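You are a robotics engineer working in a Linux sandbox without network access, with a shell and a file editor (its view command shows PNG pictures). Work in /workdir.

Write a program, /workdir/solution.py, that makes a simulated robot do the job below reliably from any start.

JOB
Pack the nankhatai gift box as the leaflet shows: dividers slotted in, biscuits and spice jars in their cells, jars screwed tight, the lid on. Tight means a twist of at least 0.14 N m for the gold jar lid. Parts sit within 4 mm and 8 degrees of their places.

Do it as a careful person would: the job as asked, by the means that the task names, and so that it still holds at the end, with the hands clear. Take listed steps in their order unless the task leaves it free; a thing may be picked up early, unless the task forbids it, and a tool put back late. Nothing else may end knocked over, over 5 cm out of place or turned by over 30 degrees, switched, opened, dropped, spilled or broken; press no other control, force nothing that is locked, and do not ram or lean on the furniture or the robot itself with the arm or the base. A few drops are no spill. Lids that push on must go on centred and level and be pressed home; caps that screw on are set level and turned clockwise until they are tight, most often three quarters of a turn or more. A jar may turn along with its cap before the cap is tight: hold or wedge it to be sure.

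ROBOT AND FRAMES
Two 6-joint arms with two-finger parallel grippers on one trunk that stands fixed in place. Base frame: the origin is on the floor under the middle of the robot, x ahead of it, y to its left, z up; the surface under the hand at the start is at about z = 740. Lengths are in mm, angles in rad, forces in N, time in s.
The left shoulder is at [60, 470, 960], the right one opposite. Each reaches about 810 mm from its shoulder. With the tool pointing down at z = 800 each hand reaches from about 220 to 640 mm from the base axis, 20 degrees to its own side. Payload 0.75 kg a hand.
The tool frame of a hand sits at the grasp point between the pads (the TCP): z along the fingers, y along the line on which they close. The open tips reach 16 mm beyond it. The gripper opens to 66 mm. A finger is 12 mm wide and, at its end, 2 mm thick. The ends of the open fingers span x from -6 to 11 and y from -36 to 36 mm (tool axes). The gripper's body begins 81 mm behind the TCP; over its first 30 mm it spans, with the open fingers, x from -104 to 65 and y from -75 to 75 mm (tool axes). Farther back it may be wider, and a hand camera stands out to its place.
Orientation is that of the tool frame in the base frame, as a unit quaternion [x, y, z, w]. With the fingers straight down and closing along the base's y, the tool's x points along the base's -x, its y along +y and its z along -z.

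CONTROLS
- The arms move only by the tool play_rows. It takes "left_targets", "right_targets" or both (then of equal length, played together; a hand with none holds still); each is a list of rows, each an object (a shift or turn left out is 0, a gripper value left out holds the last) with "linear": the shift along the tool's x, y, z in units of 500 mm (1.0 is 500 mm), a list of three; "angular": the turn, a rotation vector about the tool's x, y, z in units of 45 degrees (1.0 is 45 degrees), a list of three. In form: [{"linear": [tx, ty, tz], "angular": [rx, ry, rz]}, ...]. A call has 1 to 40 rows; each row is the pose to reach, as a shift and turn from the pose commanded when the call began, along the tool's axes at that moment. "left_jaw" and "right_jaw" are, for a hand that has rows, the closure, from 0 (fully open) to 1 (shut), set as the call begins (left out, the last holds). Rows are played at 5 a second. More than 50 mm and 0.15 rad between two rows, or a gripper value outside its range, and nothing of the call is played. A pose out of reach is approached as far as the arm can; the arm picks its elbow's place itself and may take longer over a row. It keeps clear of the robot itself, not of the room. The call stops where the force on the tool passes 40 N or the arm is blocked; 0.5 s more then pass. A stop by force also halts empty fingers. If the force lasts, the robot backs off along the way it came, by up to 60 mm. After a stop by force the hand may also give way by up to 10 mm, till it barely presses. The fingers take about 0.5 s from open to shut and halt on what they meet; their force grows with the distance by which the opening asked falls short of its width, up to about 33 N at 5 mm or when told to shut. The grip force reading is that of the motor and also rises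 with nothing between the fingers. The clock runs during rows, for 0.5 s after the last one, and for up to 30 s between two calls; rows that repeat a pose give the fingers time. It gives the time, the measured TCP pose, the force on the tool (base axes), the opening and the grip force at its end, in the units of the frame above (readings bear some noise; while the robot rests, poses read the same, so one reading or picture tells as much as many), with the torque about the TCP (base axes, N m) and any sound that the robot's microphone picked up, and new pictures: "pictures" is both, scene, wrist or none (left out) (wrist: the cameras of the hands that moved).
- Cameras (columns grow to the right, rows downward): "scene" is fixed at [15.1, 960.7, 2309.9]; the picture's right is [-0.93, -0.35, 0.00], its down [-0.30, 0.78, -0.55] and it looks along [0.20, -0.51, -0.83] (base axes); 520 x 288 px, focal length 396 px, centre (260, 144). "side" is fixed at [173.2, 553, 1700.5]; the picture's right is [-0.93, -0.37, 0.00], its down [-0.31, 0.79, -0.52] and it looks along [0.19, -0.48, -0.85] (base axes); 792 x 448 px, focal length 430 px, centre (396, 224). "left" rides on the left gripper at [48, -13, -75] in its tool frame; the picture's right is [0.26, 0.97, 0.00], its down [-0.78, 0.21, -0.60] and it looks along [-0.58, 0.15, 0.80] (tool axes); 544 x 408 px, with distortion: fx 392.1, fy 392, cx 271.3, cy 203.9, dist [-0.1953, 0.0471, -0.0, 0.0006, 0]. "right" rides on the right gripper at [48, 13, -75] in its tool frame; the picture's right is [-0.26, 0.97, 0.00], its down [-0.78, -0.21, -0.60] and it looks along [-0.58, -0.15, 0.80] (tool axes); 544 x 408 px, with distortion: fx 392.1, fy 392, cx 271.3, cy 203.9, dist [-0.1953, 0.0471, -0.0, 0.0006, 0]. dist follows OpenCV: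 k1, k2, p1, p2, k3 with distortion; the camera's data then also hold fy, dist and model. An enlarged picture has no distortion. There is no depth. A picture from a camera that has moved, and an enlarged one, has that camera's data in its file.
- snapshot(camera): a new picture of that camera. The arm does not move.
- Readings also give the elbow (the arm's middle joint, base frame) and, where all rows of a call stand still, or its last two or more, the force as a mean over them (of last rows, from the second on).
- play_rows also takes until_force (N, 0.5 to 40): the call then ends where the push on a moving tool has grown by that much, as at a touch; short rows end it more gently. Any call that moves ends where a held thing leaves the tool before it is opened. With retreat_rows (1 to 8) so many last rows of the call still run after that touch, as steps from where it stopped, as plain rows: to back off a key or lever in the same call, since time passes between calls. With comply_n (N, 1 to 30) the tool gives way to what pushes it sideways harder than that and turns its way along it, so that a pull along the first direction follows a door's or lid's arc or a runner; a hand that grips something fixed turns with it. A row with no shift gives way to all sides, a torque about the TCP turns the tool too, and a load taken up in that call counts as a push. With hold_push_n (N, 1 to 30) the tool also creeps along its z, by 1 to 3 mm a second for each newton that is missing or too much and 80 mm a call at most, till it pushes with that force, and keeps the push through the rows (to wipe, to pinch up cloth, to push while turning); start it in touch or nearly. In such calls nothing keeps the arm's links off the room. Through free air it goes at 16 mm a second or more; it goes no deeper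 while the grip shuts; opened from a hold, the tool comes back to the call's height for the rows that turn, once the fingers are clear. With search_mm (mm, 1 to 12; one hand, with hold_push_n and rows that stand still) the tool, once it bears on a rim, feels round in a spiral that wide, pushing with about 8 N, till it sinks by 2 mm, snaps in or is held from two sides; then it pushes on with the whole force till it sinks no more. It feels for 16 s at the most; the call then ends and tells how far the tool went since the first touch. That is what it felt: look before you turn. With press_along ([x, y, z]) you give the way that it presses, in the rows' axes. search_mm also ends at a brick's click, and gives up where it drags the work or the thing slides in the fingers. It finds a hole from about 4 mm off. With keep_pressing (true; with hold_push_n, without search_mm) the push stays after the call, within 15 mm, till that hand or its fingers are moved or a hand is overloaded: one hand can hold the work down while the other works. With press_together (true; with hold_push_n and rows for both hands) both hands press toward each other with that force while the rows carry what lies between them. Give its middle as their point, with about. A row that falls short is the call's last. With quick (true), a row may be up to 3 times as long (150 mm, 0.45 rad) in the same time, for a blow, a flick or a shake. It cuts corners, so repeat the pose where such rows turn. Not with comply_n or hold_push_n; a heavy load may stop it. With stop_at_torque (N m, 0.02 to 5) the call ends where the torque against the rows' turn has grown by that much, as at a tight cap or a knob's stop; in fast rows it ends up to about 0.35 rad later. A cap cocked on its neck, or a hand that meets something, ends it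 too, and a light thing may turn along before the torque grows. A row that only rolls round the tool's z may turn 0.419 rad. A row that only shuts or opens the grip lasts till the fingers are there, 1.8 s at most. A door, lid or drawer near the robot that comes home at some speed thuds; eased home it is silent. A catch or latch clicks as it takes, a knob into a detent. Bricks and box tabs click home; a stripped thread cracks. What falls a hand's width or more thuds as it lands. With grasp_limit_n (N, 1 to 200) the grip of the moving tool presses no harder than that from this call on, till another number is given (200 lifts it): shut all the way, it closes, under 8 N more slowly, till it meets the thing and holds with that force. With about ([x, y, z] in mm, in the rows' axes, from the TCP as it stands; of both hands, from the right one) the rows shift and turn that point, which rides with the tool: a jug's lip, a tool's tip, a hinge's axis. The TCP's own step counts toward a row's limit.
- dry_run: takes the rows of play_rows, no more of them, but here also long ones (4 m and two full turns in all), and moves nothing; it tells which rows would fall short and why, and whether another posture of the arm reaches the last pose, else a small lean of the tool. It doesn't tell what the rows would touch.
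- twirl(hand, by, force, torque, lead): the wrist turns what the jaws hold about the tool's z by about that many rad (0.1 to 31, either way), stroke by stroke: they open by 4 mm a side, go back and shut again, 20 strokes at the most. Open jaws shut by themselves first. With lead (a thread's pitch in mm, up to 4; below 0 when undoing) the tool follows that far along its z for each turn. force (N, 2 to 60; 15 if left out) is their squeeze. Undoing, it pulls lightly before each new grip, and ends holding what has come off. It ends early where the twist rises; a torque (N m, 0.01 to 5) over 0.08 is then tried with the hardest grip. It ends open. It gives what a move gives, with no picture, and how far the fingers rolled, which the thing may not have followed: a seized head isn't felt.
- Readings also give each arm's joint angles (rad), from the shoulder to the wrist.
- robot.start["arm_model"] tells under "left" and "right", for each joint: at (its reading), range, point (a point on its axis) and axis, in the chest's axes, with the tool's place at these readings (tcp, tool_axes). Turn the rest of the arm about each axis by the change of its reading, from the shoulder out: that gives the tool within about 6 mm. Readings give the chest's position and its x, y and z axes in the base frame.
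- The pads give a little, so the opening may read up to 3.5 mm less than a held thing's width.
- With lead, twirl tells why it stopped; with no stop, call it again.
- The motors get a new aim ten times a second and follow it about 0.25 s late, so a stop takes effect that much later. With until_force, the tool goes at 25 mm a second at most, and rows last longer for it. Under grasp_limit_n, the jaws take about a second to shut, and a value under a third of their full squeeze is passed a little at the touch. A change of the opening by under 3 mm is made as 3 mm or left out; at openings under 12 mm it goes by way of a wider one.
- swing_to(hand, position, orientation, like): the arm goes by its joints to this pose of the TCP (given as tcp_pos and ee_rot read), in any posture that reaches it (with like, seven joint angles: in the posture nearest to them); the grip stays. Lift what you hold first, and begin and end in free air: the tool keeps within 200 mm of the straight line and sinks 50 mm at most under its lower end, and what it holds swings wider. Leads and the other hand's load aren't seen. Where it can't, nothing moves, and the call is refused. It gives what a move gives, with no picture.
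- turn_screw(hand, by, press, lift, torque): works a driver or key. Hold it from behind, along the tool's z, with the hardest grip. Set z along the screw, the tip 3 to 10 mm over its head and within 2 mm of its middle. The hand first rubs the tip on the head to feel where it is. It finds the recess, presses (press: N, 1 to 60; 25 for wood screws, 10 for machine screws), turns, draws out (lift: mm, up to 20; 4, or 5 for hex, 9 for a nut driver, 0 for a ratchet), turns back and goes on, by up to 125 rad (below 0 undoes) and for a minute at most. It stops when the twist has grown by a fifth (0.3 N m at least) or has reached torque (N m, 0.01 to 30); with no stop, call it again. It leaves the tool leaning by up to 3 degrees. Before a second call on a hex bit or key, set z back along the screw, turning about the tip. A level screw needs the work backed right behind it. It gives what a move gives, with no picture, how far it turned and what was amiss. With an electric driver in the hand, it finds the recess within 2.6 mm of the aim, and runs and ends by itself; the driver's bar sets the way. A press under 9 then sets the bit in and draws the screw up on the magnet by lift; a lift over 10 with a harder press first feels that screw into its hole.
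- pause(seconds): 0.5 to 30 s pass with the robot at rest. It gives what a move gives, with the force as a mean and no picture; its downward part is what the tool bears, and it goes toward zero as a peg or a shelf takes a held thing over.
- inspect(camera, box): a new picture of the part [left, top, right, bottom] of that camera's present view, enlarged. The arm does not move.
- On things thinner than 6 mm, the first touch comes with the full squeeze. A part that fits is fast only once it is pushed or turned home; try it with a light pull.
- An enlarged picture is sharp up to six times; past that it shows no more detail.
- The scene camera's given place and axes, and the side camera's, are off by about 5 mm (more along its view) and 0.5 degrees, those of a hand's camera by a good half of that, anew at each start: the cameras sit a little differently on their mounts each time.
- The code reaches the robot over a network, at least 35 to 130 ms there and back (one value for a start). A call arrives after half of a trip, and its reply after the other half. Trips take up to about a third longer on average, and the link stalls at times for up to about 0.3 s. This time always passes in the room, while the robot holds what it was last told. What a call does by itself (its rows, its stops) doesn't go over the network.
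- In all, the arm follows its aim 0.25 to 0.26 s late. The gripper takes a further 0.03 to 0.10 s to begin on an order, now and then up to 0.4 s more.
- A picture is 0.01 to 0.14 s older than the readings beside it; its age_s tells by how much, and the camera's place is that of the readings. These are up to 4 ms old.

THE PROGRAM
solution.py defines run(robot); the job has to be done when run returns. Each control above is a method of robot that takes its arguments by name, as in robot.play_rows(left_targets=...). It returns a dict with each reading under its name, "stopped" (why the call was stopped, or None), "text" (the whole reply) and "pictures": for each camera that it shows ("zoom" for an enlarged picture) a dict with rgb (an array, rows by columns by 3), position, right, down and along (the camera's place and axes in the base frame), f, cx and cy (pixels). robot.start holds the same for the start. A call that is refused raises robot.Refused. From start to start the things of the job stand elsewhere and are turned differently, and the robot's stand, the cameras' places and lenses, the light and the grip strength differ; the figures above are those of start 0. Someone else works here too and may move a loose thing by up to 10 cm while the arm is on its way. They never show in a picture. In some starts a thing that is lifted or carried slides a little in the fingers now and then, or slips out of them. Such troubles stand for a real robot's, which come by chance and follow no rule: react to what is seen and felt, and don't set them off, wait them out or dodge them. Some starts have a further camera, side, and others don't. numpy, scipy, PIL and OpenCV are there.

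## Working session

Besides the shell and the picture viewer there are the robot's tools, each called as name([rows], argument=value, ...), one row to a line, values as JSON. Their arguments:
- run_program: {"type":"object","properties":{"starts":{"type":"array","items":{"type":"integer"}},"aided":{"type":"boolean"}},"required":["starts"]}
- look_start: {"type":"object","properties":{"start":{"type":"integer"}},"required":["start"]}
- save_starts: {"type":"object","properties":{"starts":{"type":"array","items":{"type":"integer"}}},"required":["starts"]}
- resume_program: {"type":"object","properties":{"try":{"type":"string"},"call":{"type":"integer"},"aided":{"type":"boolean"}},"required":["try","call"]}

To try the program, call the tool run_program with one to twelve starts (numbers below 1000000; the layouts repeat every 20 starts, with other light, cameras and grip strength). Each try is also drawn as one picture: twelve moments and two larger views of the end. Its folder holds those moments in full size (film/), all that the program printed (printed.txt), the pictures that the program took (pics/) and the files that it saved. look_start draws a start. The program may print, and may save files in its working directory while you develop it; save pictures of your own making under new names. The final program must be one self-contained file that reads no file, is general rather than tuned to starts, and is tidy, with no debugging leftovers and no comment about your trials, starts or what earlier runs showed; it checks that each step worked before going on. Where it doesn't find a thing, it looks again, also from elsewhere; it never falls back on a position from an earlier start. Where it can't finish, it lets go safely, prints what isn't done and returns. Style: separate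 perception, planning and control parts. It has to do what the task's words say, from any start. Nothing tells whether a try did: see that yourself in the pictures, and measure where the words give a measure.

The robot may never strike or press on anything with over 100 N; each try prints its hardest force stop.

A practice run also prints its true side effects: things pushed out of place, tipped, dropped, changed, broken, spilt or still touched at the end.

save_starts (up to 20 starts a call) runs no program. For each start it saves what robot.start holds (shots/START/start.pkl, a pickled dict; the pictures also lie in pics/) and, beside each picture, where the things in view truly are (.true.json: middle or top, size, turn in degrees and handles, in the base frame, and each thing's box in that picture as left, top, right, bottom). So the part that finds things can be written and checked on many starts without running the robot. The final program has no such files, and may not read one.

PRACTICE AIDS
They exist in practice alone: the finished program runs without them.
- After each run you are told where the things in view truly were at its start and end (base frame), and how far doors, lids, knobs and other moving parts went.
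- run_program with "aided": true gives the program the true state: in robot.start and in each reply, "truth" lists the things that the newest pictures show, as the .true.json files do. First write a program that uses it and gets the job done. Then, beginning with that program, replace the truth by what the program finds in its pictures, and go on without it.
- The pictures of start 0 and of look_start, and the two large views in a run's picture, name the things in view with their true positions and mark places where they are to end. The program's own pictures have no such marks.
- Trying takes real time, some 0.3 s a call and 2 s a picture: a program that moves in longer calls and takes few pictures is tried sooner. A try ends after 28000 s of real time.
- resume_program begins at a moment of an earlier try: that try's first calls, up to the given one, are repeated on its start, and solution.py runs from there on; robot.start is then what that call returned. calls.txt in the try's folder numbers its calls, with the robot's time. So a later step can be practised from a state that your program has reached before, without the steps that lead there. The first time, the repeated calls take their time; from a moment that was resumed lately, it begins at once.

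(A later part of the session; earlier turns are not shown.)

```bash
cd /workdir; cat src/g_plan.py
```

```text
# =============================================================================
# Planning: grips, and what a pose of the hand costs
# =============================================================================

@dataclass
class Grip:
    """How a part is held and put in its place."""
    tips: float         # height of the fingertips over the part's foot
    width: float        # of the part between the pads
    opening: float      # of the hand on its way to the part
    release: float      # the opening that lets it go
    force: float
    entry: float = 21   # the height over its place at which it may first touch something
    press: float = 0    # the push that seats it
    slack: float = 4    # how high over its place it may seem to be when it is seated
    hover: float = 36   # the height over its place at which it is lined up
    drop: float = 0     # the height over its place to which it is lowered without pressing
    offsets: tuple = (0,)
    lifts: tuple = (0,)
    yaws: tuple = (0,)
    leans: tuple = (0,)


DIVIDER_GRIP = Grip(9, 2.5, 20, 14, 200, press=8, slack=6.5, offsets=(0, -15, 15, -41, 41, -73, 73), lifts=(0, 4),
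                    leans=np.r_[-21:-15:3, -15:-9:2, -9:9:3, 9:15:2, 15:22:3] * DEG)
JAR_GRIP = Grip(23, 46, 64, 53, 20, press=1.5)
GRIPS = {LONG: DIVIDER_GRIP, SHORT: DIVIDER_GRIP, JAR: JAR_GRIP, CLOSED_JAR: JAR_GRIP,
         TIGHT_JAR: Grip(39, 42, 54, 54, 200, press=1.5, yaws=(0, np.pi / 4)),
         CAP: Grip(3, 42, 60, 52, 200, entry=6.5, press=2.5, slack=2, hover=24, drop=2),
         BISCUIT: Grip(15, 49, 62, 53, 4, slack=9, drop=5.5),
         LID: Grip(60, 24, 45, 45, 200, press=18, slack=3, hover=60, yaws=np.arange(0, 180, 15) * DEG)}
WALL_GRIP = Grip(BOX_RIM - 12, 8, 20, 18, 25)
DOME_GRIP = Grip(23, 43.5, 54, 52, 4)
TWIST_GRIP = Grip(41.5, 42, 54, 54, 200, press=1)
ROLL_LIMIT = 2.85
JOINT_MARGINS = np.array([0.1, 0.035, 0.33, 0.1, 0.1, 0.1])
WEDGE_TURN = 23 * DEG       # how far a jar turns before its corners wedge in its cell
TILTS = np.arange(-36, 37, 6) * DEG

HAND_BODY = np.vstack([block.faces(16) for block in (
    Block(pose((56, 0, -83)), np.array([9, 28, 10])), Block(pose((0, 0, -93)), np.array([28, 72, 12])),
    Block(pose((-67, 0, -119)), np.array([37, 35, 16])), Block(pose((0, 0, -170)), np.array([42, 42, 30])))])


def hand_points(opening):
    levels = (16, 12, 8, 3, -3, -10, -18, -28, -38, -50, -70)
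    return np.vstack([finger_points(opening, sign, levels, 4) for sign in (-1, 1)] + [HAND_BODY])


def hold_at(tips, yaw, tilt):
    """Tool poses with the fingers' ends over these points, tilted about the line on which they close."""
    rotation = rot_z(yaw) @ rot_y(-tilt) @ TOOL_DOWN
    rise = PAD_HALF * (np.cos(tilt) + abs(np.sin(tilt)))
    return pose(tips + np.multiply.outer(rise, EZ) - rotation @ PAD, rotation)


def strain(model, tools):
    """A hand does fine work best upright and with its elbow well bent; out of reach costs infinity."""
    q = model.joints(tools)
    low, high = model.kinematics.limits.T
    cost = (tilt_of(tools) / (22 * DEG)) ** 2 + (np.maximum(1.0 - q[..., 2], 0) / 0.27) ** 2 + 0.02 * q[..., 5] ** 2
    return np.where(np.all((q > low + JOINT_MARGINS) & (q < high - JOINT_MARGINS), -1), cost, np.inf)


def clearances(tools, points, blocks):
    """The least distance of these points of the tool from each block that is near, for each pose."""
    placed = apply_each(tools, points)
    near = [block for block in blocks if block.distance(tools[:, :3, 3]).min() < norm(points).max() + 30]
    return np.stack([block.distance(placed).min(-1) for block in near] + [np.full(len(tools), 99.0)], -1)


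def effort(model, tools, opening, blocks, room=5.0):
    """The strain of each pose, and more where the hand has less than this room."""
    cost = strain(model, tools)
    worth = cost < cost.min() + 12
    if blocks and worth.any():
        lack = np.maximum(room - clearances(tools[worth], hand_points(opening), blocks), 0)
        cost[worth] += ((lack / (0.5 * room)) ** 2).sum(-1)
    return np.where(worth, cost, np.inf)


# =============================================================================
# Planning: where to look from, and the way there
# =============================================================================

ROW_TURN = 0.11
SIGHT = unit(np.array([0, -0.27, 1]))   # in the camera's axes: the part of the picture that the fingers leave free


def heading(model, point):
    away = point - model.kinematics.shoulder
    return np.arctan2(away[1], away[0])


def viewpoint(model, blocks, target, distance, out=0, aside=0, roll=0, facing=None):
    """The tool pose nearest to these wishes (in degrees) from which the camera has the target in view."""
    outward = rot_z(heading(model, target))
    wish = ((outward if facing is None else rot_z(facing))
            @ rot_y(-out * DEG) @ rot_x(aside * DEG) @ rot_z(roll * DEG) @ TOOL_DOWN)
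    more_out, farther = grid(range(0, 60, 4), (1, 1.1, 1.2, 1.35, 1.5, 1.8, 2.2)).T
    rotation = outward @ rot_y(-more_out * DEG) @ outward.T @ wish
    seen = apply(model.mount, np.outer(distance * farther, SIGHT))
    tools = pose(target - np.einsum("nij,nj->ni", rotation, seen), rotation)
    cost = (more_out / 15 + 4 * (farther - 1) + 1e-3 * strain(model, tools) + 2 * (model.joints(tools)[:, 2] < 0.5)
            + np.maximum(25 - clearances(tools, hand_points(66), blocks).min(-1), 0))
    return tools[cost.argmin()] if cost.min() < 20 else None


def line(model, a, b, step):
    """Joint angles along the straight way between two true poses."""
    change = difference(b, a)
    count = int(np.ceil(max(norm(change[:3]) / step, norm(change[3:]) / ROW_TURN, 1e-3)))
    return [model.joints(nudged(a, change * k / count)) for k in range(1, count + 1)]


def sweep(kinematics, a, b, step=35.0, angle=ROW_TURN):
    """Joint angles along the straight way between two sets of joint angles."""
    change = np.diff(kinematics.forward(np.linspace(a, b, 21)), axis=0)
    shift, turned = norm(change[:, :3, 3]).max(), norm(change[:, :3, :3].reshape(-1, 9)).max() / np.sqrt(2)
    return list(np.linspace(a, b, 1 + int(np.ceil(20 * max(shift / step, turned / angle, 1e-3))))[1:])


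def route(model, start, target, points, blocks):
    """Joint angles of a way up, across and down on which these points of the tool keep clear."""
    far = norm(target[:2, 3] - start[:2, 3]) > 120
    ways = []
    for floor in np.arange(72 if far else 0, 260, 18) + TABLE:
        up, over = (shifted(tool, max(0, floor - apply(tool, points)[:, 2].min()) * EZ) for tool in (start, target))
        across = sweep(model.kinematics, model.joints(up), model.joints(over))
        room = clearances(model.tool(np.array([model.joints(up)] + across)), points, blocks).min()
        ways.append((min(room, 12) - 0.01 * floor, up, over, across))
        if room > 12:
            break
    _, up, over, across = max(ways, key=lambda way: way[0])
    rise = line(model, start, up, 25) + [model.joints(up)] if up[2, 3] > start[2, 3] + 1 else []
    fall = [model.joints(over)] + line(model, over, target, 15) if over[2, 3] > target[2, 3] + 1 else []
    return rise + across + fall


# =============================================================================
# Planning: how to take a part and how to put it in
# =============================================================================

@dataclass
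class Option:
    """The ways in which one hand can take a part: as it will hold it, as it takes it, and what that costs."""
    model: HandModel
    holds: np.ndarray
    grasps: np.ndarray
    costs: np.ndarray


def grip_for(scene, thing):
    """In the box the hand opens less, and there is no room for it beside a biscuit's case."""
    grip = GRIPS[thing.shape]
    if not scene.is_inside(thing):
        return grip
    if thing.shape is BISCUIT and scene.in_box(thing)[2, 3] < BOX_FLOOR + 4:
        return DOME_GRIP
    return replace(grip, opening=grip.release)


def take_option(model, scene, thing, roughly=False):
    """A divider at the edge of reach may be taken by a hand that leans; it straightens as it comes free.

    The deeper such a grip, the more it binds the divider in its holder.
    """
    grip, blocks = grip_for(scene, thing), [] if roughly else scene.obstacles(thing)
    offset, lift, yaw, tilt = grid(grip.offsets, grip.lifts, grip.yaws, TILTS).T
    holds = hold_at(np.outer(offset, EX) + np.outer(grip.tips + lift, EZ), yaw, tilt)
    leans, pivot = np.array(grip.leans, float), pose((grip.tips + PAD_HALF) * EZ)
    changes = (pivot @ pose(rotation=rot_x(leans)) @ inverse(pivot))[:, None] @ thing.shape.alike
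    grasps = changes.reshape(-1, 4, 4) @ holds[:, None]
    binding = np.outer(1 - lift / 10, np.repeat(leans / (4 * DEG), thing.shape.turns) ** 2)
    costs = (effort(model, thing.pose @ grasps, grip.opening, blocks) + binding
             + ((offset / 70) ** 2 + lift / 3)[:, None])
    keep = np.isfinite(costs.min(1))
    return Option(model, holds[keep], grasps[np.arange(len(holds)), costs.argmin(1)][keep], costs.min(1)[keep])


def choose_thing(models, scene, step):
    """The loose part for this step: one that lies amiss in the box, else the easiest to take."""
    def cost(thing):
        options = [take_option(model, scene, thing) for model in models]
        amiss = norm((scene.in_box(thing) - step.place)[:2, 3]) / 100 - 100 if scene.is_inside(thing) else 0
        return min(option.costs.min(initial=np.inf) for option in options) + amiss
    return min(scene.loose(step.kind), key=cost, default=None)


def placing_effort(model, scene, thing, step, holds):
    grip = GRIPS[thing.shape]
    tools = scene.box @ shifted(scene.place_for(step), grip.drop * EZ) @ thing.shape.alike @ holds[:, None]
    return effort(model, tools, grip.release, scene.obstacles(thing), room=3.5)


def plan_grasp(model, scene, thing, step):
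    """The cost of the best way for this hand to pack the thing, and the tool's pose on the thing."""
    option = take_option(model, scene, thing)
    if not len(option.costs):
        return np.inf, None
    costs = option.costs + placing_effort(model, scene, thing, step, option.holds).min(1)
    return costs.min(), option.grasps[costs.argmin()]


def plan_place(model, scene, thing, step, hold):
    """The cost of the best way to put in the thing as it is held, and its pose in the box then."""
    costs = placing_effort(model, scene, thing, step, hold[None])[0]
    return costs.min(), scene.place_for(step) @ thing.shape.alike[costs.argmin()]


def upright(model, tips, roll):
    """The upright tool pose with the fingers' ends round this point and the wrist rolled to this angle."""
    tool = model.tool(np.r_[model.joints(hold_at(tips, 0.0, 0.0))[:5], roll])
    return hold_at(tips, yaw_of(tool @ pose(rotation=TOOL_DOWN)), 0.0)


def twist_costs(model, boxes, step):
    return 2 * strain(model, pose((boxes @ step.place)[..., :3, 3] + PAD[2] * EZ, TOOL_DOWN))


# =============================================================================
# Planning: where to slide the box so that the hands reach into it
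# =============================================================================

class BoxMap:
    """The places (x, y, yaw) to which the box can be slid, and the shortest way to each that keeps clear."""
    AXES = np.arange(270, 700, 10), np.arange(-250, 251, 5), np.arange(-180, 180, 10) * DEG
    STRIDE = np.array([10, 5, 17])

    def __init__(self, scene):
        self.start = np.r_[scene.box[:2, 3], yaw_of(scene.box)]
        cells = grid(*self.AXES)
        overhang = beyond_table(scene.edges, cells) + 100
        room = self.room(scene, cells)
        first = (norm(cells[:, :2] - self.start[:2]) + 100 * abs(wrapped(cells[:, 2] - self.start[2]))).argmin()
        usable = (room > min(5, room[first] - 2)) & (overhang < max(30, overhang[first] + 1))
        self.cells, room, overhang = cells[usable], room[usable], overhang[usable]
        number = np.where(usable, np.cumsum(usable) - 1, -1)
        nodes = np.pad(number.reshape([len(axis) for axis in self.AXES]), [(1, 1), (1, 1), (0, 0)], constant_values=-1)
        links = []
        for move in grid(*[(-1, 0, 1)] * 3):
            other = np.roll(nodes, move.astype(int), (0, 1, 2))
            a, b = (side[(nodes >= 0) & (other >= 0)] for side in (nodes, other))
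            links.append([norm(move * self.STRIDE) * (1 + np.maximum(14 - room[b], 0) / 4), a, b])
        length, a, b = np.concatenate(links, 1)
        graph = sparse.csr_matrix((length, (a.astype(int), b.astype(int))), (len(room), len(room)))
        length, self.previous = sparse.csgraph.dijkstra(graph, indices=number[first], return_predecessors=True)
        self.goals = np.flatnonzero(np.isfinite(length) & (room > 9) & (self.cells[:, 0] < 560)
                                    & ((room < 16) | (self.cells[:, 1] % 20 == 0)))
        self.places = flat_pose(*self.cells[self.goals, :2].T, TABLE, self.cells[self.goals, 2])
        self.drawback = ((np.maximum(overhang, 0) / 50) ** 2 + length / 800)[self.goals]

    @staticmethod
    def room(scene, cells):
        """The distance of the box's foot from everything else, at each of these places."""
        corner, step = np.array([100.0, -420.0]), 2.0
        spots = np.stack(np.broadcast_arrays(*np.ogrid[100:860:step, -420:420:step], TABLE), -1)
        blocks = scene.fixtures + [thing.blocks()[0] for thing in scene.loose() if not scene.is_inside(thing)]
        free = np.min([block.aside(spots) for block in blocks] + [np.full(spots.shape[:2], 99.0)], 0)
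        foot = box_blocks(np.eye(4))[0].faces(15)
        foot = foot[(foot[:, 2] < 1) & np.any(abs(foot[:, :2]) > BOX_FOOT - 1, 1)]
        room, rotations = np.inf, rot_z(cells[:, 2])[:, :2]
        for point in foot:
            x, y = np.rint((cells[:, :2] + rotations @ point - corner) / step).astype(int).T
            room = np.minimum(room, free[x, y])
        return room

    def path(self, goal):
        """Poses of the box on its way to one of the places."""
        nodes = [self.goals[goal]]
        while self.previous[nodes[-1]] >= 0:
            nodes.append(self.previous[nodes[-1]])
        way = np.vstack([self.start, self.cells[nodes[-2::-1] or nodes]])
        way[:, 2] = np.unwrap(way[:, 2])
        for _ in range(2):
            way[1:-1] = (way[:-2] + 2 * way[1:-1] + way[2:]) / 4
        return flat_pose(way[:, 0], way[:, 1], TABLE, way[:, 2])


def step_costs(models, scene, step, boxes, options=None):
    """What a step would cost with the box at each of these places."""
    if step.kind is None:
        return np.min([twist_costs(model, boxes, step) for model in models], 0)
    if options is None:
        options = [take_option(model, scene, thing, True) for model in models for thing in scene.loose(step.kind)]
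    least = min((option.costs.min(initial=np.inf) for option in options), default=np.inf)
    places = step.place @ step.kind.shape.alike[::1 + step.kind.shape.turns // 12]
    best, tried = np.full(len(boxes), np.inf), set()
    for option in sorted(options, key=lambda option: option.costs.min(initial=np.inf)):
        for hold, cost in zip(option.holds, option.costs):
            key = (option.model, hold.tobytes())
            if cost < least + 2.5 and key not in tried:
                tried.add(key)
                best = np.minimum(best, cost - least + strain(option.model, boxes[:, None] @ (places @ hold)).min(1))
    return best


def easiest_step(models, scene):
    """Of the steps that the leaflet allows now, the one that suits the box's place best."""
    steps = [step for step in scene.to_do() if step.stage == scene.to_do()[0].stage]
    return min(steps, key=lambda step: step_costs(models, scene, step, scene.box[None])[0])


def wall_holds():
    holds = []
    for axis, normal, along in walls():
        offset, yaw, tilt = grid(range(-72, 73, 12), np.array([0.5, -0.5] if axis == 0 else [0, 1]) * np.pi,
                                 np.array([-20, 0, 20]) * DEG).T
        middle = normal * (BOX_OUTER[axis] + BOX_INNER[axis]) / 2 + WALL_GRIP.tips * EZ
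        holds.append(hold_at(middle + np.outer(offset, along), yaw, tilt))
    return np.concatenate(holds)


@dataclass
class Slide:
    model: HandModel
    hold: np.ndarray    # the tool's pose on the box's wall
    path: np.ndarray    # the box's poses


def plan_slide(models, free_models, scene, step, options=None):
    """A slide of the box that eases this step and the next ones by enough to be worth it, or None."""
    if step_costs(models, scene, step, scene.box[None], options)[0] < 0.8:
        return None
    box_map = BoxMap(scene)
    boxes = np.concatenate([box_map.places, scene.box[None]])
    costs = np.minimum(step_costs(models, scene, step, boxes, options), 30 + norm(boxes[:, :2, 3]) / 50)
    for count, later in enumerate([other for other in scene.to_do() if other is not step][:6], 1):
        costs += 0.8 ** count * np.minimum(step_costs(models, scene, later, boxes), 2.5)
    gain = costs[-1] - costs[:-1] - box_map.drawback - 0.8
    yaws = box_map.cells[box_map.goals, 2]
    goals = [goal for yaw in np.unique(yaws) for goal in np.argsort(-gain * (yaws == yaw))[:4]
             if gain[goal] > 0 and yaws[goal] == yaw]
    holds, slides = wall_holds(), []
    for model in free_models if goals else ():
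        first = effort(model, scene.box @ holds, WALL_GRIP.opening, scene.obstacles(), room=4.0)
        best = np.argsort(first)[:60]
        for goal in goals:
            path = box_map.path(goal)
            tools = path @ holds[best, None]
            jumps = abs(np.diff(model.joints(tools)[..., 5], axis=1)).max(1) > 1
            worth = gain[goal] - 0.25 * (first[best] + strain(model, tools).max(1)) - 99 * jumps
            slides += [(worth[k], Slide(model, holds[best[k]], path)) for k in np.argsort(-worth)[:3] if worth[k] > 0]
    outside = scene.fixtures + [block for thing in scene.loose() if not scene.is_inside(thing)
                                for block in thing.blocks()]
    for _, slide in sorted(slides, key=lambda slide: -slide[0]):
        if clearances(slide.path @ slide.hold, hand_points(WALL_GRIP.opening), outside).min() > 4:
            return slide
    return None
```

```bash
cd /workdir; cat src/c_parts.py src/d_find.py
```

```text
# =============================================================================
# Perception: the shapes of the parts (each part's origin is the middle of its foot)
# =============================================================================

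TABLE = 740.0
BOX_FOOT = np.array([106.0, 98.5])      # half sizes; x is the box's long way
BOX_OUTER = np.array([100.5, 93.0])
BOX_INNER = np.array([92.5, 85.0])
BOX_FLOOR, BOX_RIM = 6.3, 27.0
GROOVE_AT = np.array([31.25, 28.75])
GROOVE_HALF = 1.65

GOLD, WOOD, WHITE, RED = np.array([[0.13, 0.69, 0], [0.24, 0.37, 0], [0, 0.09, 0], [1.3, -0.1, 0]])
DARKER = np.array([0, 0, -0.35])


def walls():
    """For each side of a rectangle: its axis, its outward normal and its direction."""
    return [(axis, sign * np.eye(3)[axis], np.eye(3)[1 - axis]) for axis in (0, 1) for sign in (1, -1)]


def box_outline(eye):
    out = Outline(norm(eye) / 45)
    for axis, normal, along in walls():
        inner, outer, foot, groove = BOX_INNER[axis], BOX_OUTER[axis], BOX_FOOT[axis], GROOVE_AT[1 - axis]
        side = eye @ normal

        def edge(offset, height, a, b, across, step):
            base = offset * normal + height * EZ
            out.line(base + a * along, base + b * along, across, step)

        end = BOX_INNER[1 - axis] - 3
        for a, b in ((-end, -groove - 5), (5 - groove, groove - 5), (groove + 5, end)):
            edge(inner, BOX_FLOOR if side < inner else BOX_RIM, a, b, -normal, WHITE - GOLD)
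            if side < inner - 25:
                edge(inner, BOX_RIM, a, b, -normal - EZ, DARKER)
        end = BOX_OUTER[1 - axis] - 2
        covered = (outer - side) * (BOX_RIM - BOX_FLOOR) / max(eye[2] - BOX_RIM, 1.0)
        if side > outer:
            edge(outer, BOX_FLOOR, -end, end, normal, RED - GOLD)
        elif covered < foot - outer - 2:
            edge(outer, BOX_RIM, -end, end, normal, RED - GOLD)
        elif covered > foot - outer + 1:
            edge(outer, BOX_RIM, -end, end, normal, WOOD - GOLD)
        if side > outer + 25:
            edge(outer, BOX_RIM, -end, end, normal - EZ, DARKER)
        if side < inner - 25:
            for at, lip in itertools.product((-groove, groove), (-1, 1)):
                base = inner * normal + (at + lip * GROOVE_HALF) * along
                out.line(base + (BOX_FLOOR + 2) * EZ, base + (BOX_RIM - 4) * EZ, -lip * along, DARKER, 2.5)
    return out


DIVIDER_HALF, DIVIDER_TOP = 1.25, 21.0


def divider_outline(eye, length, notch_at, notches_up):
    """The long edges and, where the face is seen, the ends and the notches' lips (sought lengthwise)."""
    out = Outline(norm(eye) / 45)
    side, end = np.copysign(1, eye[1]) * EY, length / 2
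    near, far, top = side * DIVIDER_HALF, -side * DIVIDER_HALF, DIVIDER_TOP * EZ
    for a, b in ((4 - end, -notch_at - 5), (5 - notch_at, notch_at - 5), (notch_at + 5, end - 4)):
        out.line(a * EX + far + top, b * EX + far + top, EZ - side, ANY)
        out.line(a * EX + near + top, b * EX + near + top, side - EZ, DARKER)
        out.line(a * EX + near, b * EX + near, side - EZ, ANY)
    for sign in (-1, 1) if abs(eye[1]) > 0.22 * eye[2] else ():
        base = sign * end * EX + (far if sign * eye[0] > end else near)
        out.line(base + 4 * EZ, base + 17 * EZ, sign * EX, ANY, 1.5, np.cross(EX, eye))
        for lip in (-1, 1):
            base = (sign * notch_at + lip * GROOVE_HALF) * EX + near + (12 if notches_up else 4) * EZ
            out.line(base, base + 5 * EZ, -lip * EX, ANY, 1.5, np.cross(EX, eye))
    return out


JAR_HALF, JAR_SHOULDER, JAR_TOP, JAR_DISC = 23.0, 30.0, 44.0, 14.5
FILL_HALF, FILL_TOP, FILL_ROUNDING = 20.6, 28.0, 2.5


def filling_outline(eye, neck_radius, neck_heights):
    """The spice that fills a jar's body, where the neck doesn't hide it and the glass doesn't bend the view."""
    out = Outline()
    half, high = FILL_HALF - FILL_ROUNDING, FILL_TOP - FILL_ROUNDING
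    for normal in RADIAL[::12]:
        along = np.cross(EZ, normal)
        top = half * normal + np.outer(np.arange(-15, 16, 3), along) + high * EZ
        passing = [norm((top + FILL_ROUNDING * normal + (eye - top) * (z - high) / (eye[2] - high))[:, :2])
                   for z in neck_heights]
        out.contour(eye, top[np.min(passing, 0) > neck_radius + 1], normal, EZ, FILL_ROUNDING)
        if 0 < eye @ normal - half < 0.4 * (eye[2] - high):
            out.add(top + 3.7 * normal + FILL_ROUNDING * EZ, along, normal, ANY)
        if norm(eye[:2]) > 0.4 * eye[2]:
            corner = half * (normal + along) + np.outer(np.linspace(12, high - 1, 5), EZ)
            out.contour(eye, corner, normal, along, FILL_ROUNDING)
    return out


def jar_outline(eye):
    out = filling_outline(eye, JAR_DISC, [JAR_TOP - 2])
    out.ring(JAR_DISC, JAR_TOP, ANY)
    return out


CAP_RADIUS, CAP_BEVEL, CAP_TOP = 21.0, 11.1, 12.0
CAP_SET_ON, CAP_TIGHT = 37.7, 35.5      # the height of the cap's foot on its jar


def cap_outline(eye):
    out = Outline()
    near = RADIAL @ eye > CAP_RADIUS + 0.2 * eye[2]
    out.ring(CAP_RADIUS - 0.1, CAP_BEVEL, ANY, ~near)
    out.ring(CAP_RADIUS, CAP_BEVEL, DARKER, near)
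    out.ring(CAP_RADIUS, 0.3, ANY, near)
    return out


def capped_jar_outline(eye, height):
    out = filling_outline(eye, CAP_RADIUS, [height, height + CAP_TOP])
    out.include(cap_outline, pose(height * EZ), eye)
    return out


CASE_RADIUS, CASE_INSIDE, CASE_FOOT, CASE_RIM, BISCUIT_TOP = 24.5, 23.4, 21.2, 20.7, 33.0
DOME, DOME_MIDDLE = np.array([21.8, 21.8, 14.0]), 20.0 * EZ


def biscuit_outline(eye):
    """The biscuit's dome, the rim of its paper case beyond a dark gap, and the case's foot."""
    out = Outline()
    sight = (eye - DOME_MIDDLE) / DOME
    axis, near = unit(sight), 1 / norm(sight)
    first = unit(np.cross(axis, EX + 0.1 * EY))
    radial = RADIAL[:, :2] @ [first, np.cross(axis, first)]
    points = (near * axis + np.sqrt(1 - near ** 2) * radial) * DOME + DOME_MIDDLE
    at_rim = norm((points + (eye - points) * ((CASE_RIM - points[:, 2:]) / (eye[2] - points[:, 2:])))[:, :2])
    for keep, step in ((at_rim < CASE_INSIDE - 0.5, DARKER),
                       ((at_rim > CASE_INSIDE + 1.5) & (points[:, 2] > CASE_RIM), ANY)):
        out.add(points[keep], unit(np.cross(axis, radial) * DOME)[keep], unit(radial / DOME)[keep], step)
    rim = (CASE_INSIDE * RADIAL + CASE_RIM * EZ - DOME_MIDDLE) / DOME
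    way = unit(sight - rim)
    nearest = np.maximum(-(rim * way).sum(1), 0)[:, None]
    out.ring(CASE_INSIDE, CASE_RIM, -DARKER, norm(rim + nearest * way) > 1.04)
    out.ring(CASE_FOOT, 0, ANY, RADIAL @ eye > CASE_FOOT + 0.35 * eye[2])
    return out


LID_HALF, LID_WINDOW = np.array([105.5, 98.0]), np.array([79.5, 72.0])
LID_WALL, LID_TOP = 3.8, 55.0
KNOB_RADIUS, KNOB_TOP = 12.0, 76.0
REDDER = np.array([0.9, -0.1, 0])


def lid_outline(eye):
    out = Outline(norm(eye) / 60)
    for axis, normal, along in walls():
        def edge(offset, height, end, across, step):
            base = offset * normal + height * EZ
            out.line(base - end * along, base + end * along, across, step)

        outer, end = LID_HALF[axis], LID_HALF[1 - axis] - 4
        if eye @ normal > outer:
            edge(outer, 0, end, normal - EZ, -REDDER)
        else:
            edge(outer, LID_TOP, end, normal, -REDDER)
        if eye @ normal > outer + 25:
            edge(outer, LID_TOP, end, normal - EZ, DARKER)
        if eye @ normal > -LID_WINDOW[axis]:
            edge(LID_WINDOW[axis], LID_TOP, LID_WINDOW[1 - axis] - 4, normal, REDDER)
        foot = (outer - LID_WALL) * normal + np.outer(np.arange(-90, 91, 1.5 * out.spacing), along)
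        at_window = foot + (eye - foot) * LID_TOP / eye[2]
        out.add(foot[np.all(abs(at_window[:, :2]) < LID_WINDOW - 2, 1)], along, normal, ANY)
    out.ring(KNOB_RADIUS - 2, KNOB_TOP, ANY, slice(0, None, 2))
    return out


FINGER = np.array([[16, -3, 9, 2], [-50, -29, 29, 28], [-70, -22, 22, 24]])   # z; back, front, thickness
PAD, PAD_HALF = np.array([2.0, 0, 10]), 6.0     # the middle of the fingers' ends, in the tool frame
FINGER_END = PAD + PAD_HALF * EZ


def finger_points(gap, sign, levels=FINGER[:, 0], across=2):
    """Points on one finger, a wedge that widens from its tip, in the tool frame."""
    sections = [[np.interp(-z, -FINGER[:, 0], column) for column in FINGER.T] for z in levels]
    return np.vstack([grid(np.linspace(back, front, across), sign * (gap / 2 + np.array([0, thickness])), [z])
                      for z, back, front, thickness in sections])


@dataclass(eq=False)
class Shape:
    outline: callable
    solids: list    # (half sizes, foot, top, rounding) of the blocks that it fills
    middle: float   # the height at which its colour is seen
    turns: int      # how many ways round it looks the same
    proof: float    # the share of its outline that has to match before it counts as found

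    @property
    def top(self):
        return self.solids[-1][2]

    @property
    def alike(self):
        """The turns that leave it looking the same."""
        return flat_pose(0, 0, 0, np.arange(self.turns) * 2 * np.pi / self.turns)

    def is_clear(self, fit):
        return fit.good(min(self.proof, 0.55), 15)

    def blocks(self, at):
        return [Block(at @ pose((0, 0, (foot + top) / 2)), np.r_[half, (top - foot) / 2], rounding)
                for half, foot, top, rounding in self.solids]

    def screens(self, at):
        """What of it may hide an edge from a camera; a divider is too thin and the lid has a window."""
        return [] if self.turns == 2 else self.blocks(at)


def disc(radius, foot, top):
    return (radius, radius), foot, top, radius


def divider_shape(length, notch_at, notches_up):
    return Shape(lambda eye: divider_outline(eye, length, notch_at, notches_up),
                 [((length / 2, DIVIDER_HALF), 0, DIVIDER_TOP, 0)], 14, 2, 0.62)


def capped_jar_shape(height):
    return Shape(lambda eye: capped_jar_outline(eye, height),
                 [JAR.solids[0], disc(CAP_RADIUS, height, height + CAP_TOP)], 35, 4, 0.5)


LONG, SHORT = divider_shape(192, GROOVE_AT[0], True), divider_shape(177, GROOVE_AT[1], False)
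DIVIDERS = LONG, SHORT
JAR = Shape(jar_outline, [((JAR_HALF, JAR_HALF), 0, JAR_SHOULDER, 3), disc(18, JAR_SHOULDER, JAR_TOP)], 35, 4, 0.5)
CLOSED_JAR, TIGHT_JAR = capped_jar_shape(CAP_SET_ON), capped_jar_shape(CAP_TIGHT)
CAP = Shape(cap_outline, [disc(CAP_RADIUS, 0, CAP_TOP)], CAP_TOP, 24, 0.6)
BISCUIT = Shape(biscuit_outline, [disc(CASE_RADIUS, 0, 24), disc(17, 24, BISCUIT_TOP)], 24, 24, 0.4)
LID = Shape(lid_outline, [(LID_HALF, 0, LID_TOP, 0), disc(KNOB_RADIUS, LID_TOP, KNOB_TOP)], LID_TOP, 2, 0.55)


def box_blocks(box):
    thickness = BOX_OUTER - BOX_INNER
    blocks = [Block(box @ pose(BOX_FLOOR / 2 * EZ), np.r_[BOX_FOOT, BOX_FLOOR / 2])]
    for axis, normal, along in walls():
        half = abs(normal) * thickness[axis] / 2 + along * BOX_OUTER[1 - axis] + BOX_RIM / 2 * EZ
        blocks.append(Block(box @ pose(normal * (BOX_OUTER[axis] - thickness[axis] / 2) + BOX_RIM / 2 * EZ), half))
    return blocks


@dataclass(eq=False)
class Colour:
    tones: list     # one or more looks
    spread: tuple

    def likeness(self, values):
        return np.exp(-0.5 * np.min([(((values - look) / self.spread) ** 2).sum(-1) for look in self.tones], 0))


@dataclass(eq=False)
class Kind:
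    name: str
    shape: Shape
    colour: Colour


LONG_DIVIDER = Kind("long divider", LONG, Colour([(0.13, 0.65, -0.7)], (0.15, 0.3, 0.8)))
SHORT_DIVIDER = Kind("short divider", SHORT, Colour([(0, 0.05, -0.5)], (0.12, 0.13, 0.8)))
SAFFRON = Kind("saffron jar", JAR, Colour([(0.6, 0.42, -0.62)], (0.16, 0.16, 0.5)))
PISTACHIO = Kind("pistachio jar", JAR, Colour([(-0.18, 0.56, -0.58)], (0.1, 0.2, 0.5)))
CLOVE = Kind("clove jar", JAR, Colour([(0.05, 0.04, -1.02)], (0.06, 0.09, 0.4)))
JAR_CAP = Kind("jar lid", CAP, Colour([(0.14, 0.74, -0.38), (0.06, 0.58, -0.1), (0, 0.38, 0.08)], (0.06, 0.12, 0.3)))
COCOA = Kind("cocoa biscuit", BISCUIT, Colour([(0.28, 0.22, -1.1)], (0.07, 0.1, 0.4)))
ROSE = Kind("rose biscuit", BISCUIT, Colour([(0.31, 0.02, -0.4), (0.16, 0.1, -0.1)], (0.07, 0.08, 0.35)))
CARDAMOM = Kind("cardamom biscuit", BISCUIT, Colour([(0.13, 0.47, -0.4), (0.03, 0.5, -0.15)], (0.045, 0.08, 0.3)))
BOX_LID = Kind("box lid", LID, Colour([(1.1, -0.1, -1.2)], (0.5, 0.3, 0.8)))

MAT = 8.0
TABLE_TOP = Colour([(0.15, 0.31, -0.25)], (0.06, 0.07, 0.4))
MATS = Colour([(-0.31, -0.26, -0.65)], (0.13, 0.14, 0.5)), Colour([(-0.06, -0.02, -0.88)], (0.045, 0.06, 0.3))
PAPER = Colour([(0, 0.05, -0.1)], (0.06, 0.08, 0.3))
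EMPTY_CELL = Colour([(0, 0.1, -0.3)], (0.06, 0.08, 0.3))


# =============================================================================
# Perception: finding things on the table
# =============================================================================

WORK_AREA = np.array([[180.0, -680.0], [820.0, 680.0]])
UPRIGHT = [8, 8, 1.5, 0.003, 0.003, 0.15]
LEANING = [8, 8, 5, 0.2, 0.2, 0.2]


class TopView:
    """An area seen from straight above at one height, put together from pictures."""

    def __init__(self, pictures, height, area=WORK_AREA, step=2.0):
        self.step = step
        xs, ys = (np.arange(low, high, step) for low, high in area.T)
        self.points = np.stack(np.broadcast_arrays(xs[:, None], ys[None], height), -1)
        total, weights = np.zeros(self.points.shape, np.float32), np.zeros(self.points.shape[:2], np.float32)
        for picture in pictures:
            pixels = picture.project(self.points)
            steepness = unit(picture.camera[:3, 3] - self.points)[..., 2]
            weight = (picture.shows(pixels) & (steepness > 0.45)) * steepness ** 5
            total += sample(picture.tones, pixels) * weight[..., None]
            weights += weight
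        self.tones, self.seen = total / np.maximum(weights, 1e-6)[..., None], (weights > 0).astype(np.float32)

    def stencil(self, radius):
        """Offsets (x, y) of the cells of a square stencil."""
        line = np.arange(-(radius // self.step), radius // self.step + 1) * self.step
        return np.stack(np.broadcast_arrays(line[:, None], line[None]), -1)

    def mean(self, values, mask, least=0.4):
        """The mean of the values under the mask, at each place; nan where too little is seen."""
        mask = mask.astype(np.float32) / mask.sum()
        total, seen = (cv2.filter2D(v, -1, mask, borderType=cv2.BORDER_CONSTANT)
                       for v in (values.astype(np.float32) * self.seen, self.seen))
        return np.where(seen > least, total / np.maximum(seen, least), np.nan)

    def peaks(self, scores, yaws, least, apart):
        """Poses at the local maxima of the scores (one map for each yaw), the best first."""
        scores = np.nan_to_num(scores, nan=-9)
        score = scores.max(0)
        top = ndimage.maximum_filter(score, int(2 * apart / self.step) + 1)
        cells = sorted(map(tuple, np.argwhere((score >= top) & (score > least))), key=lambda cell: -score[cell])
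        return [flat_pose(*self.points[cell], yaws[scores[:, cell[0], cell[1]].argmax()]) for cell in cells]

    def patches(self, mask, least):
        """The points of each patch of the mask with at least this area, the largest first."""
        labels, count = ndimage.label(ndimage.binary_opening(mask & (self.seen > 0), iterations=2))
        sizes = np.bincount(labels.ravel())[1:] * self.step ** 2
        return [self.points[labels == index + 1] for index in np.argsort(-sizes) if sizes[index] > least]


def area_around(point, radius):
    return point[:2] + np.array([[-radius], [radius]])


def disc_spots(view, colour):
    """Where a disc of this colour stands out."""
    like, away = colour.likeness(view.tones), norm(view.stencil(40))
    around = np.nan_to_num(view.mean(like, (away > 29) & (away < 39), 0.1))
    return view.peaks([view.mean(like, away < 18) - around], [0.0], 0.25, 30)


def bar_spots(view, colour, length):
    """Where a thin bar of this colour stands out."""
    like, offsets, yaws, scores = colour.likeness(view.tones), view.stencil(110), np.arange(0, 180, 3) * DEG, []
    for yaw in yaws:
        along, across = np.moveaxis(abs(offsets @ rot_z(yaw)[:2, :2]), -1, 0)
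        bar = (along < length / 2) & (across < 3)
        around = (along < length / 2 + 12) & (across < 22) & ((across > 14) | (along > length / 2))
        scores.append(view.mean(like, bar) - view.mean(like, around))
    return view.peaks(scores, yaws, 0.15, 12)


def frame_spots(view, values, outer, inner):
    """Where a rectangular frame stands out in these values."""
    offsets, yaws, scores = view.stencil(norm(outer + 30)), np.arange(0, 180, 6) * DEG, []
    for yaw in yaws:
        local = abs(offsets @ rot_z(yaw)[:2, :2])
        beyond, within = (local - outer).max(-1), (local - inner).max(-1)
        frame, inside, outside = (view.mean(values, mask) for mask in (
            (beyond < 0) & (within > 0), within < -18, (beyond > 15) & (beyond < 30)))
        scores.append(frame - np.maximum(inside, outside))
    return view.peaks(scores, yaws, 0.05, 40)[:3]


def best_fit(pictures, outline, guesses, spread, reaches, blocks=()):
    fits = [fit_outline(pictures, outline, guess, spread, reaches, blocks) for guess in guesses]
    merits = [fit.merit / (1 + ((fit.pose - guess)[2, 3] / 25) ** 2) for fit, guess in zip(fits, guesses)]
    return fits[int(np.argmax(merits))] if fits else None


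def search_box(picture, spread, like):
    """The box, wherever the picture shows it, facing about like this pose; or None."""
    view = TopView([picture], TABLE + BOX_RIM, step=2.5)
    guesses = [spot @ flat_pose(0, 0, -BOX_RIM, quarter) for quarter in (0, np.pi / 2)
               for spot in frame_spots(view, view.tones[..., 1], BOX_OUTER, BOX_INNER)]
    guesses = [facing_like(guess, like) for guess in guesses]
    fit = best_fit([picture], box_outline, guesses, spread, (16, 12, 8, 5, 3, 2))
    return fit if fit and fit.good(0.4, 60) else None


def floor_tones(picture, box):
    """The tones of the empty box's white floor."""
    pixels = picture.project(apply(box, grid(range(-60, 61, 10), range(-55, 56, 10), [BOX_FLOOR])))
    return sample(picture.tones, pixels[None])[0][picture.shows(pixels)]


def spots_of(kind, pictures, area=WORK_AREA):
    """Rough poses of the middles of things that may be of this kind."""
    view = TopView(pictures, TABLE + 0.75 * MAT + kind.shape.middle, area)
    if kind.shape is LID:
        return frame_spots(view, kind.colour.likeness(view.tones), LID_HALF, LID_WINDOW)
    if kind.shape in DIVIDERS:
        return bar_spots(view, kind.colour, 2 * kind.shape.solids[0][0][0])
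    return disc_spots(view, kind.colour)


def clearest(pictures, point, count):
    """The pictures that show the surroundings of this point best."""
    around = point + 22 * RADIAL[::4]
    worth = [picture.shows(picture.project(around)).mean() ** 3 * unit(picture.camera[:3, 3] - point)[2]
             for picture in pictures]
    return [pictures[index] for index in np.argsort(worth)[::-1][:count] if worth[index] > 0.05]


def fit_resting(pictures, shape, spot, supports, blocks):
    """The pose of a thing whose middle is near this spot. It stands at one of these heights, unless it plainly leans."""
    foot, reaches = pose(-shape.middle * EZ), (10, 6, 3, 2)
    if shape in DIVIDERS:
        guess = spot @ foot
        for way in (0.7 * EY, EX):
            guesses = [guess @ pose(shift * way) for shift in (0, -3, 3, -6, 6, -9, 9, -13, 13, -17, 17)]
            fit = best_fit(pictures, shape.outline, guesses, UPRIGHT, reaches[1:], blocks)
            guess = fit.pose
        return fit
    spots = [spot @ flat_pose(0, 0, 0, yaw * DEG) for yaw in {4: (0, 30, 60), 2: (0, 90)}.get(shape.turns, (0,))]
    leans = [0 * EX] + ([] if shape is LID else list(0.28 * RADIAL[::8]))
    guesses = [nudged(at, np.r_[0, 0, 0, lean]) @ foot for at in spots for lean in leans]
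    leaning = best_fit(pictures, shape.outline, guesses, LEANING, reaches, blocks)
    guesses = [flat_pose(*at[:2, 3], height, yaw_of(at))
               for at in spots + [leaning.pose @ inverse(foot)] for height in supports]
    upright = best_fit(pictures, shape.outline, guesses, UPRIGHT, reaches, blocks)
    return leaning if leaning.merit > (1.05 if len(supports) > 1 else 1.3) * upright.merit else upright


def squared_up(picture, jar):
    """A capped jar's pose, turned so that the edges in its glass and its filling run along its sides."""
    line, eye = np.arange(-23.5, 23.6, 0.5), picture.camera[:3, 3]
    square = grid(line, line, [JAR_SHOULDER - 1]).reshape(len(line), -1, 3)
    near_sides = (abs(line[1:-1, None]) > 15) & (abs(line) < 21)

    def straightness(at):
        points = apply(at, square)
        pixels, total = picture.project(points), 0.0
        seen, values = picture.shows(pixels), sample(picture.tones, pixels)
        for height in jar[2, 3] + CAP_TIGHT + np.array([0, CAP_TOP]):
            passing = points + (eye - points) * (height - points[..., 2:]) / (eye[2] - points[..., 2:])
            seen &= norm(passing[..., :2] - jar[:2, 3]) > CAP_RADIUS + 1.5
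        for rows, mask in ((values, seen), (values.swapaxes(0, 1), seen.T)):
            steps, counts = rows[2:] - rows[:-2], mask[2:] & mask[:-2] & near_sides
            steps *= (counts / (norm(steps) + 0.05))[..., None]
            total += (norm(steps.sum(1)) ** 2 / (counts.sum(1) + 10)).sum()
        return total

    return max(jar @ flat_pose(0, 0, 0, np.array(sorted(range(-24, 25), key=abs)) * DEG), key=straightness)


def block_around(points, height):
    """The smallest block on the table that holds these points."""
    centre, size, angle = cv2.minAreaRect(points[:, :2].astype(np.float32))
    return Block(flat_pose(*centre, TABLE + height / 2, angle * DEG), np.r_[np.add(size, 3), height] / 2)


def find_surroundings(pictures, box):
    """The table's edges (as half planes), and blocks for the mats and the leaflet."""
    view = TopView(pictures, TABLE + 3)
    wood = np.vstack(view.patches(TABLE_TOP.likeness(view.tones) > 0.3, 6000) + [box_blocks(box)[0].faces(300)])
    edges = ConvexHull(wood[:, :2]).equations
    beyond, free = beyond_table(edges, view.points), box_blocks(box)[0].aside(view.points) > 5
    blocks = []
    for colour, height, overhang in ((MATS[0], MAT, 30), (MATS[1], MAT, 0), (PAPER, 300, -10)):
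        patches = view.patches(free & (beyond < overhang) & (colour.likeness(view.tones) > 0.3), 1500)
        if patches:
            near = [patch for patch in patches if norm(patch.mean(0) - patches[0].mean(0)) < 250]
            blocks.append(block_around(np.vstack(near), height))
            free &= blocks[-1].aside(view.points) > 15
    return edges, blocks


def beyond_table(edges, points):
    return (points[..., :2] @ edges[:, :2].T + edges[:, 2]).max(-1)
```

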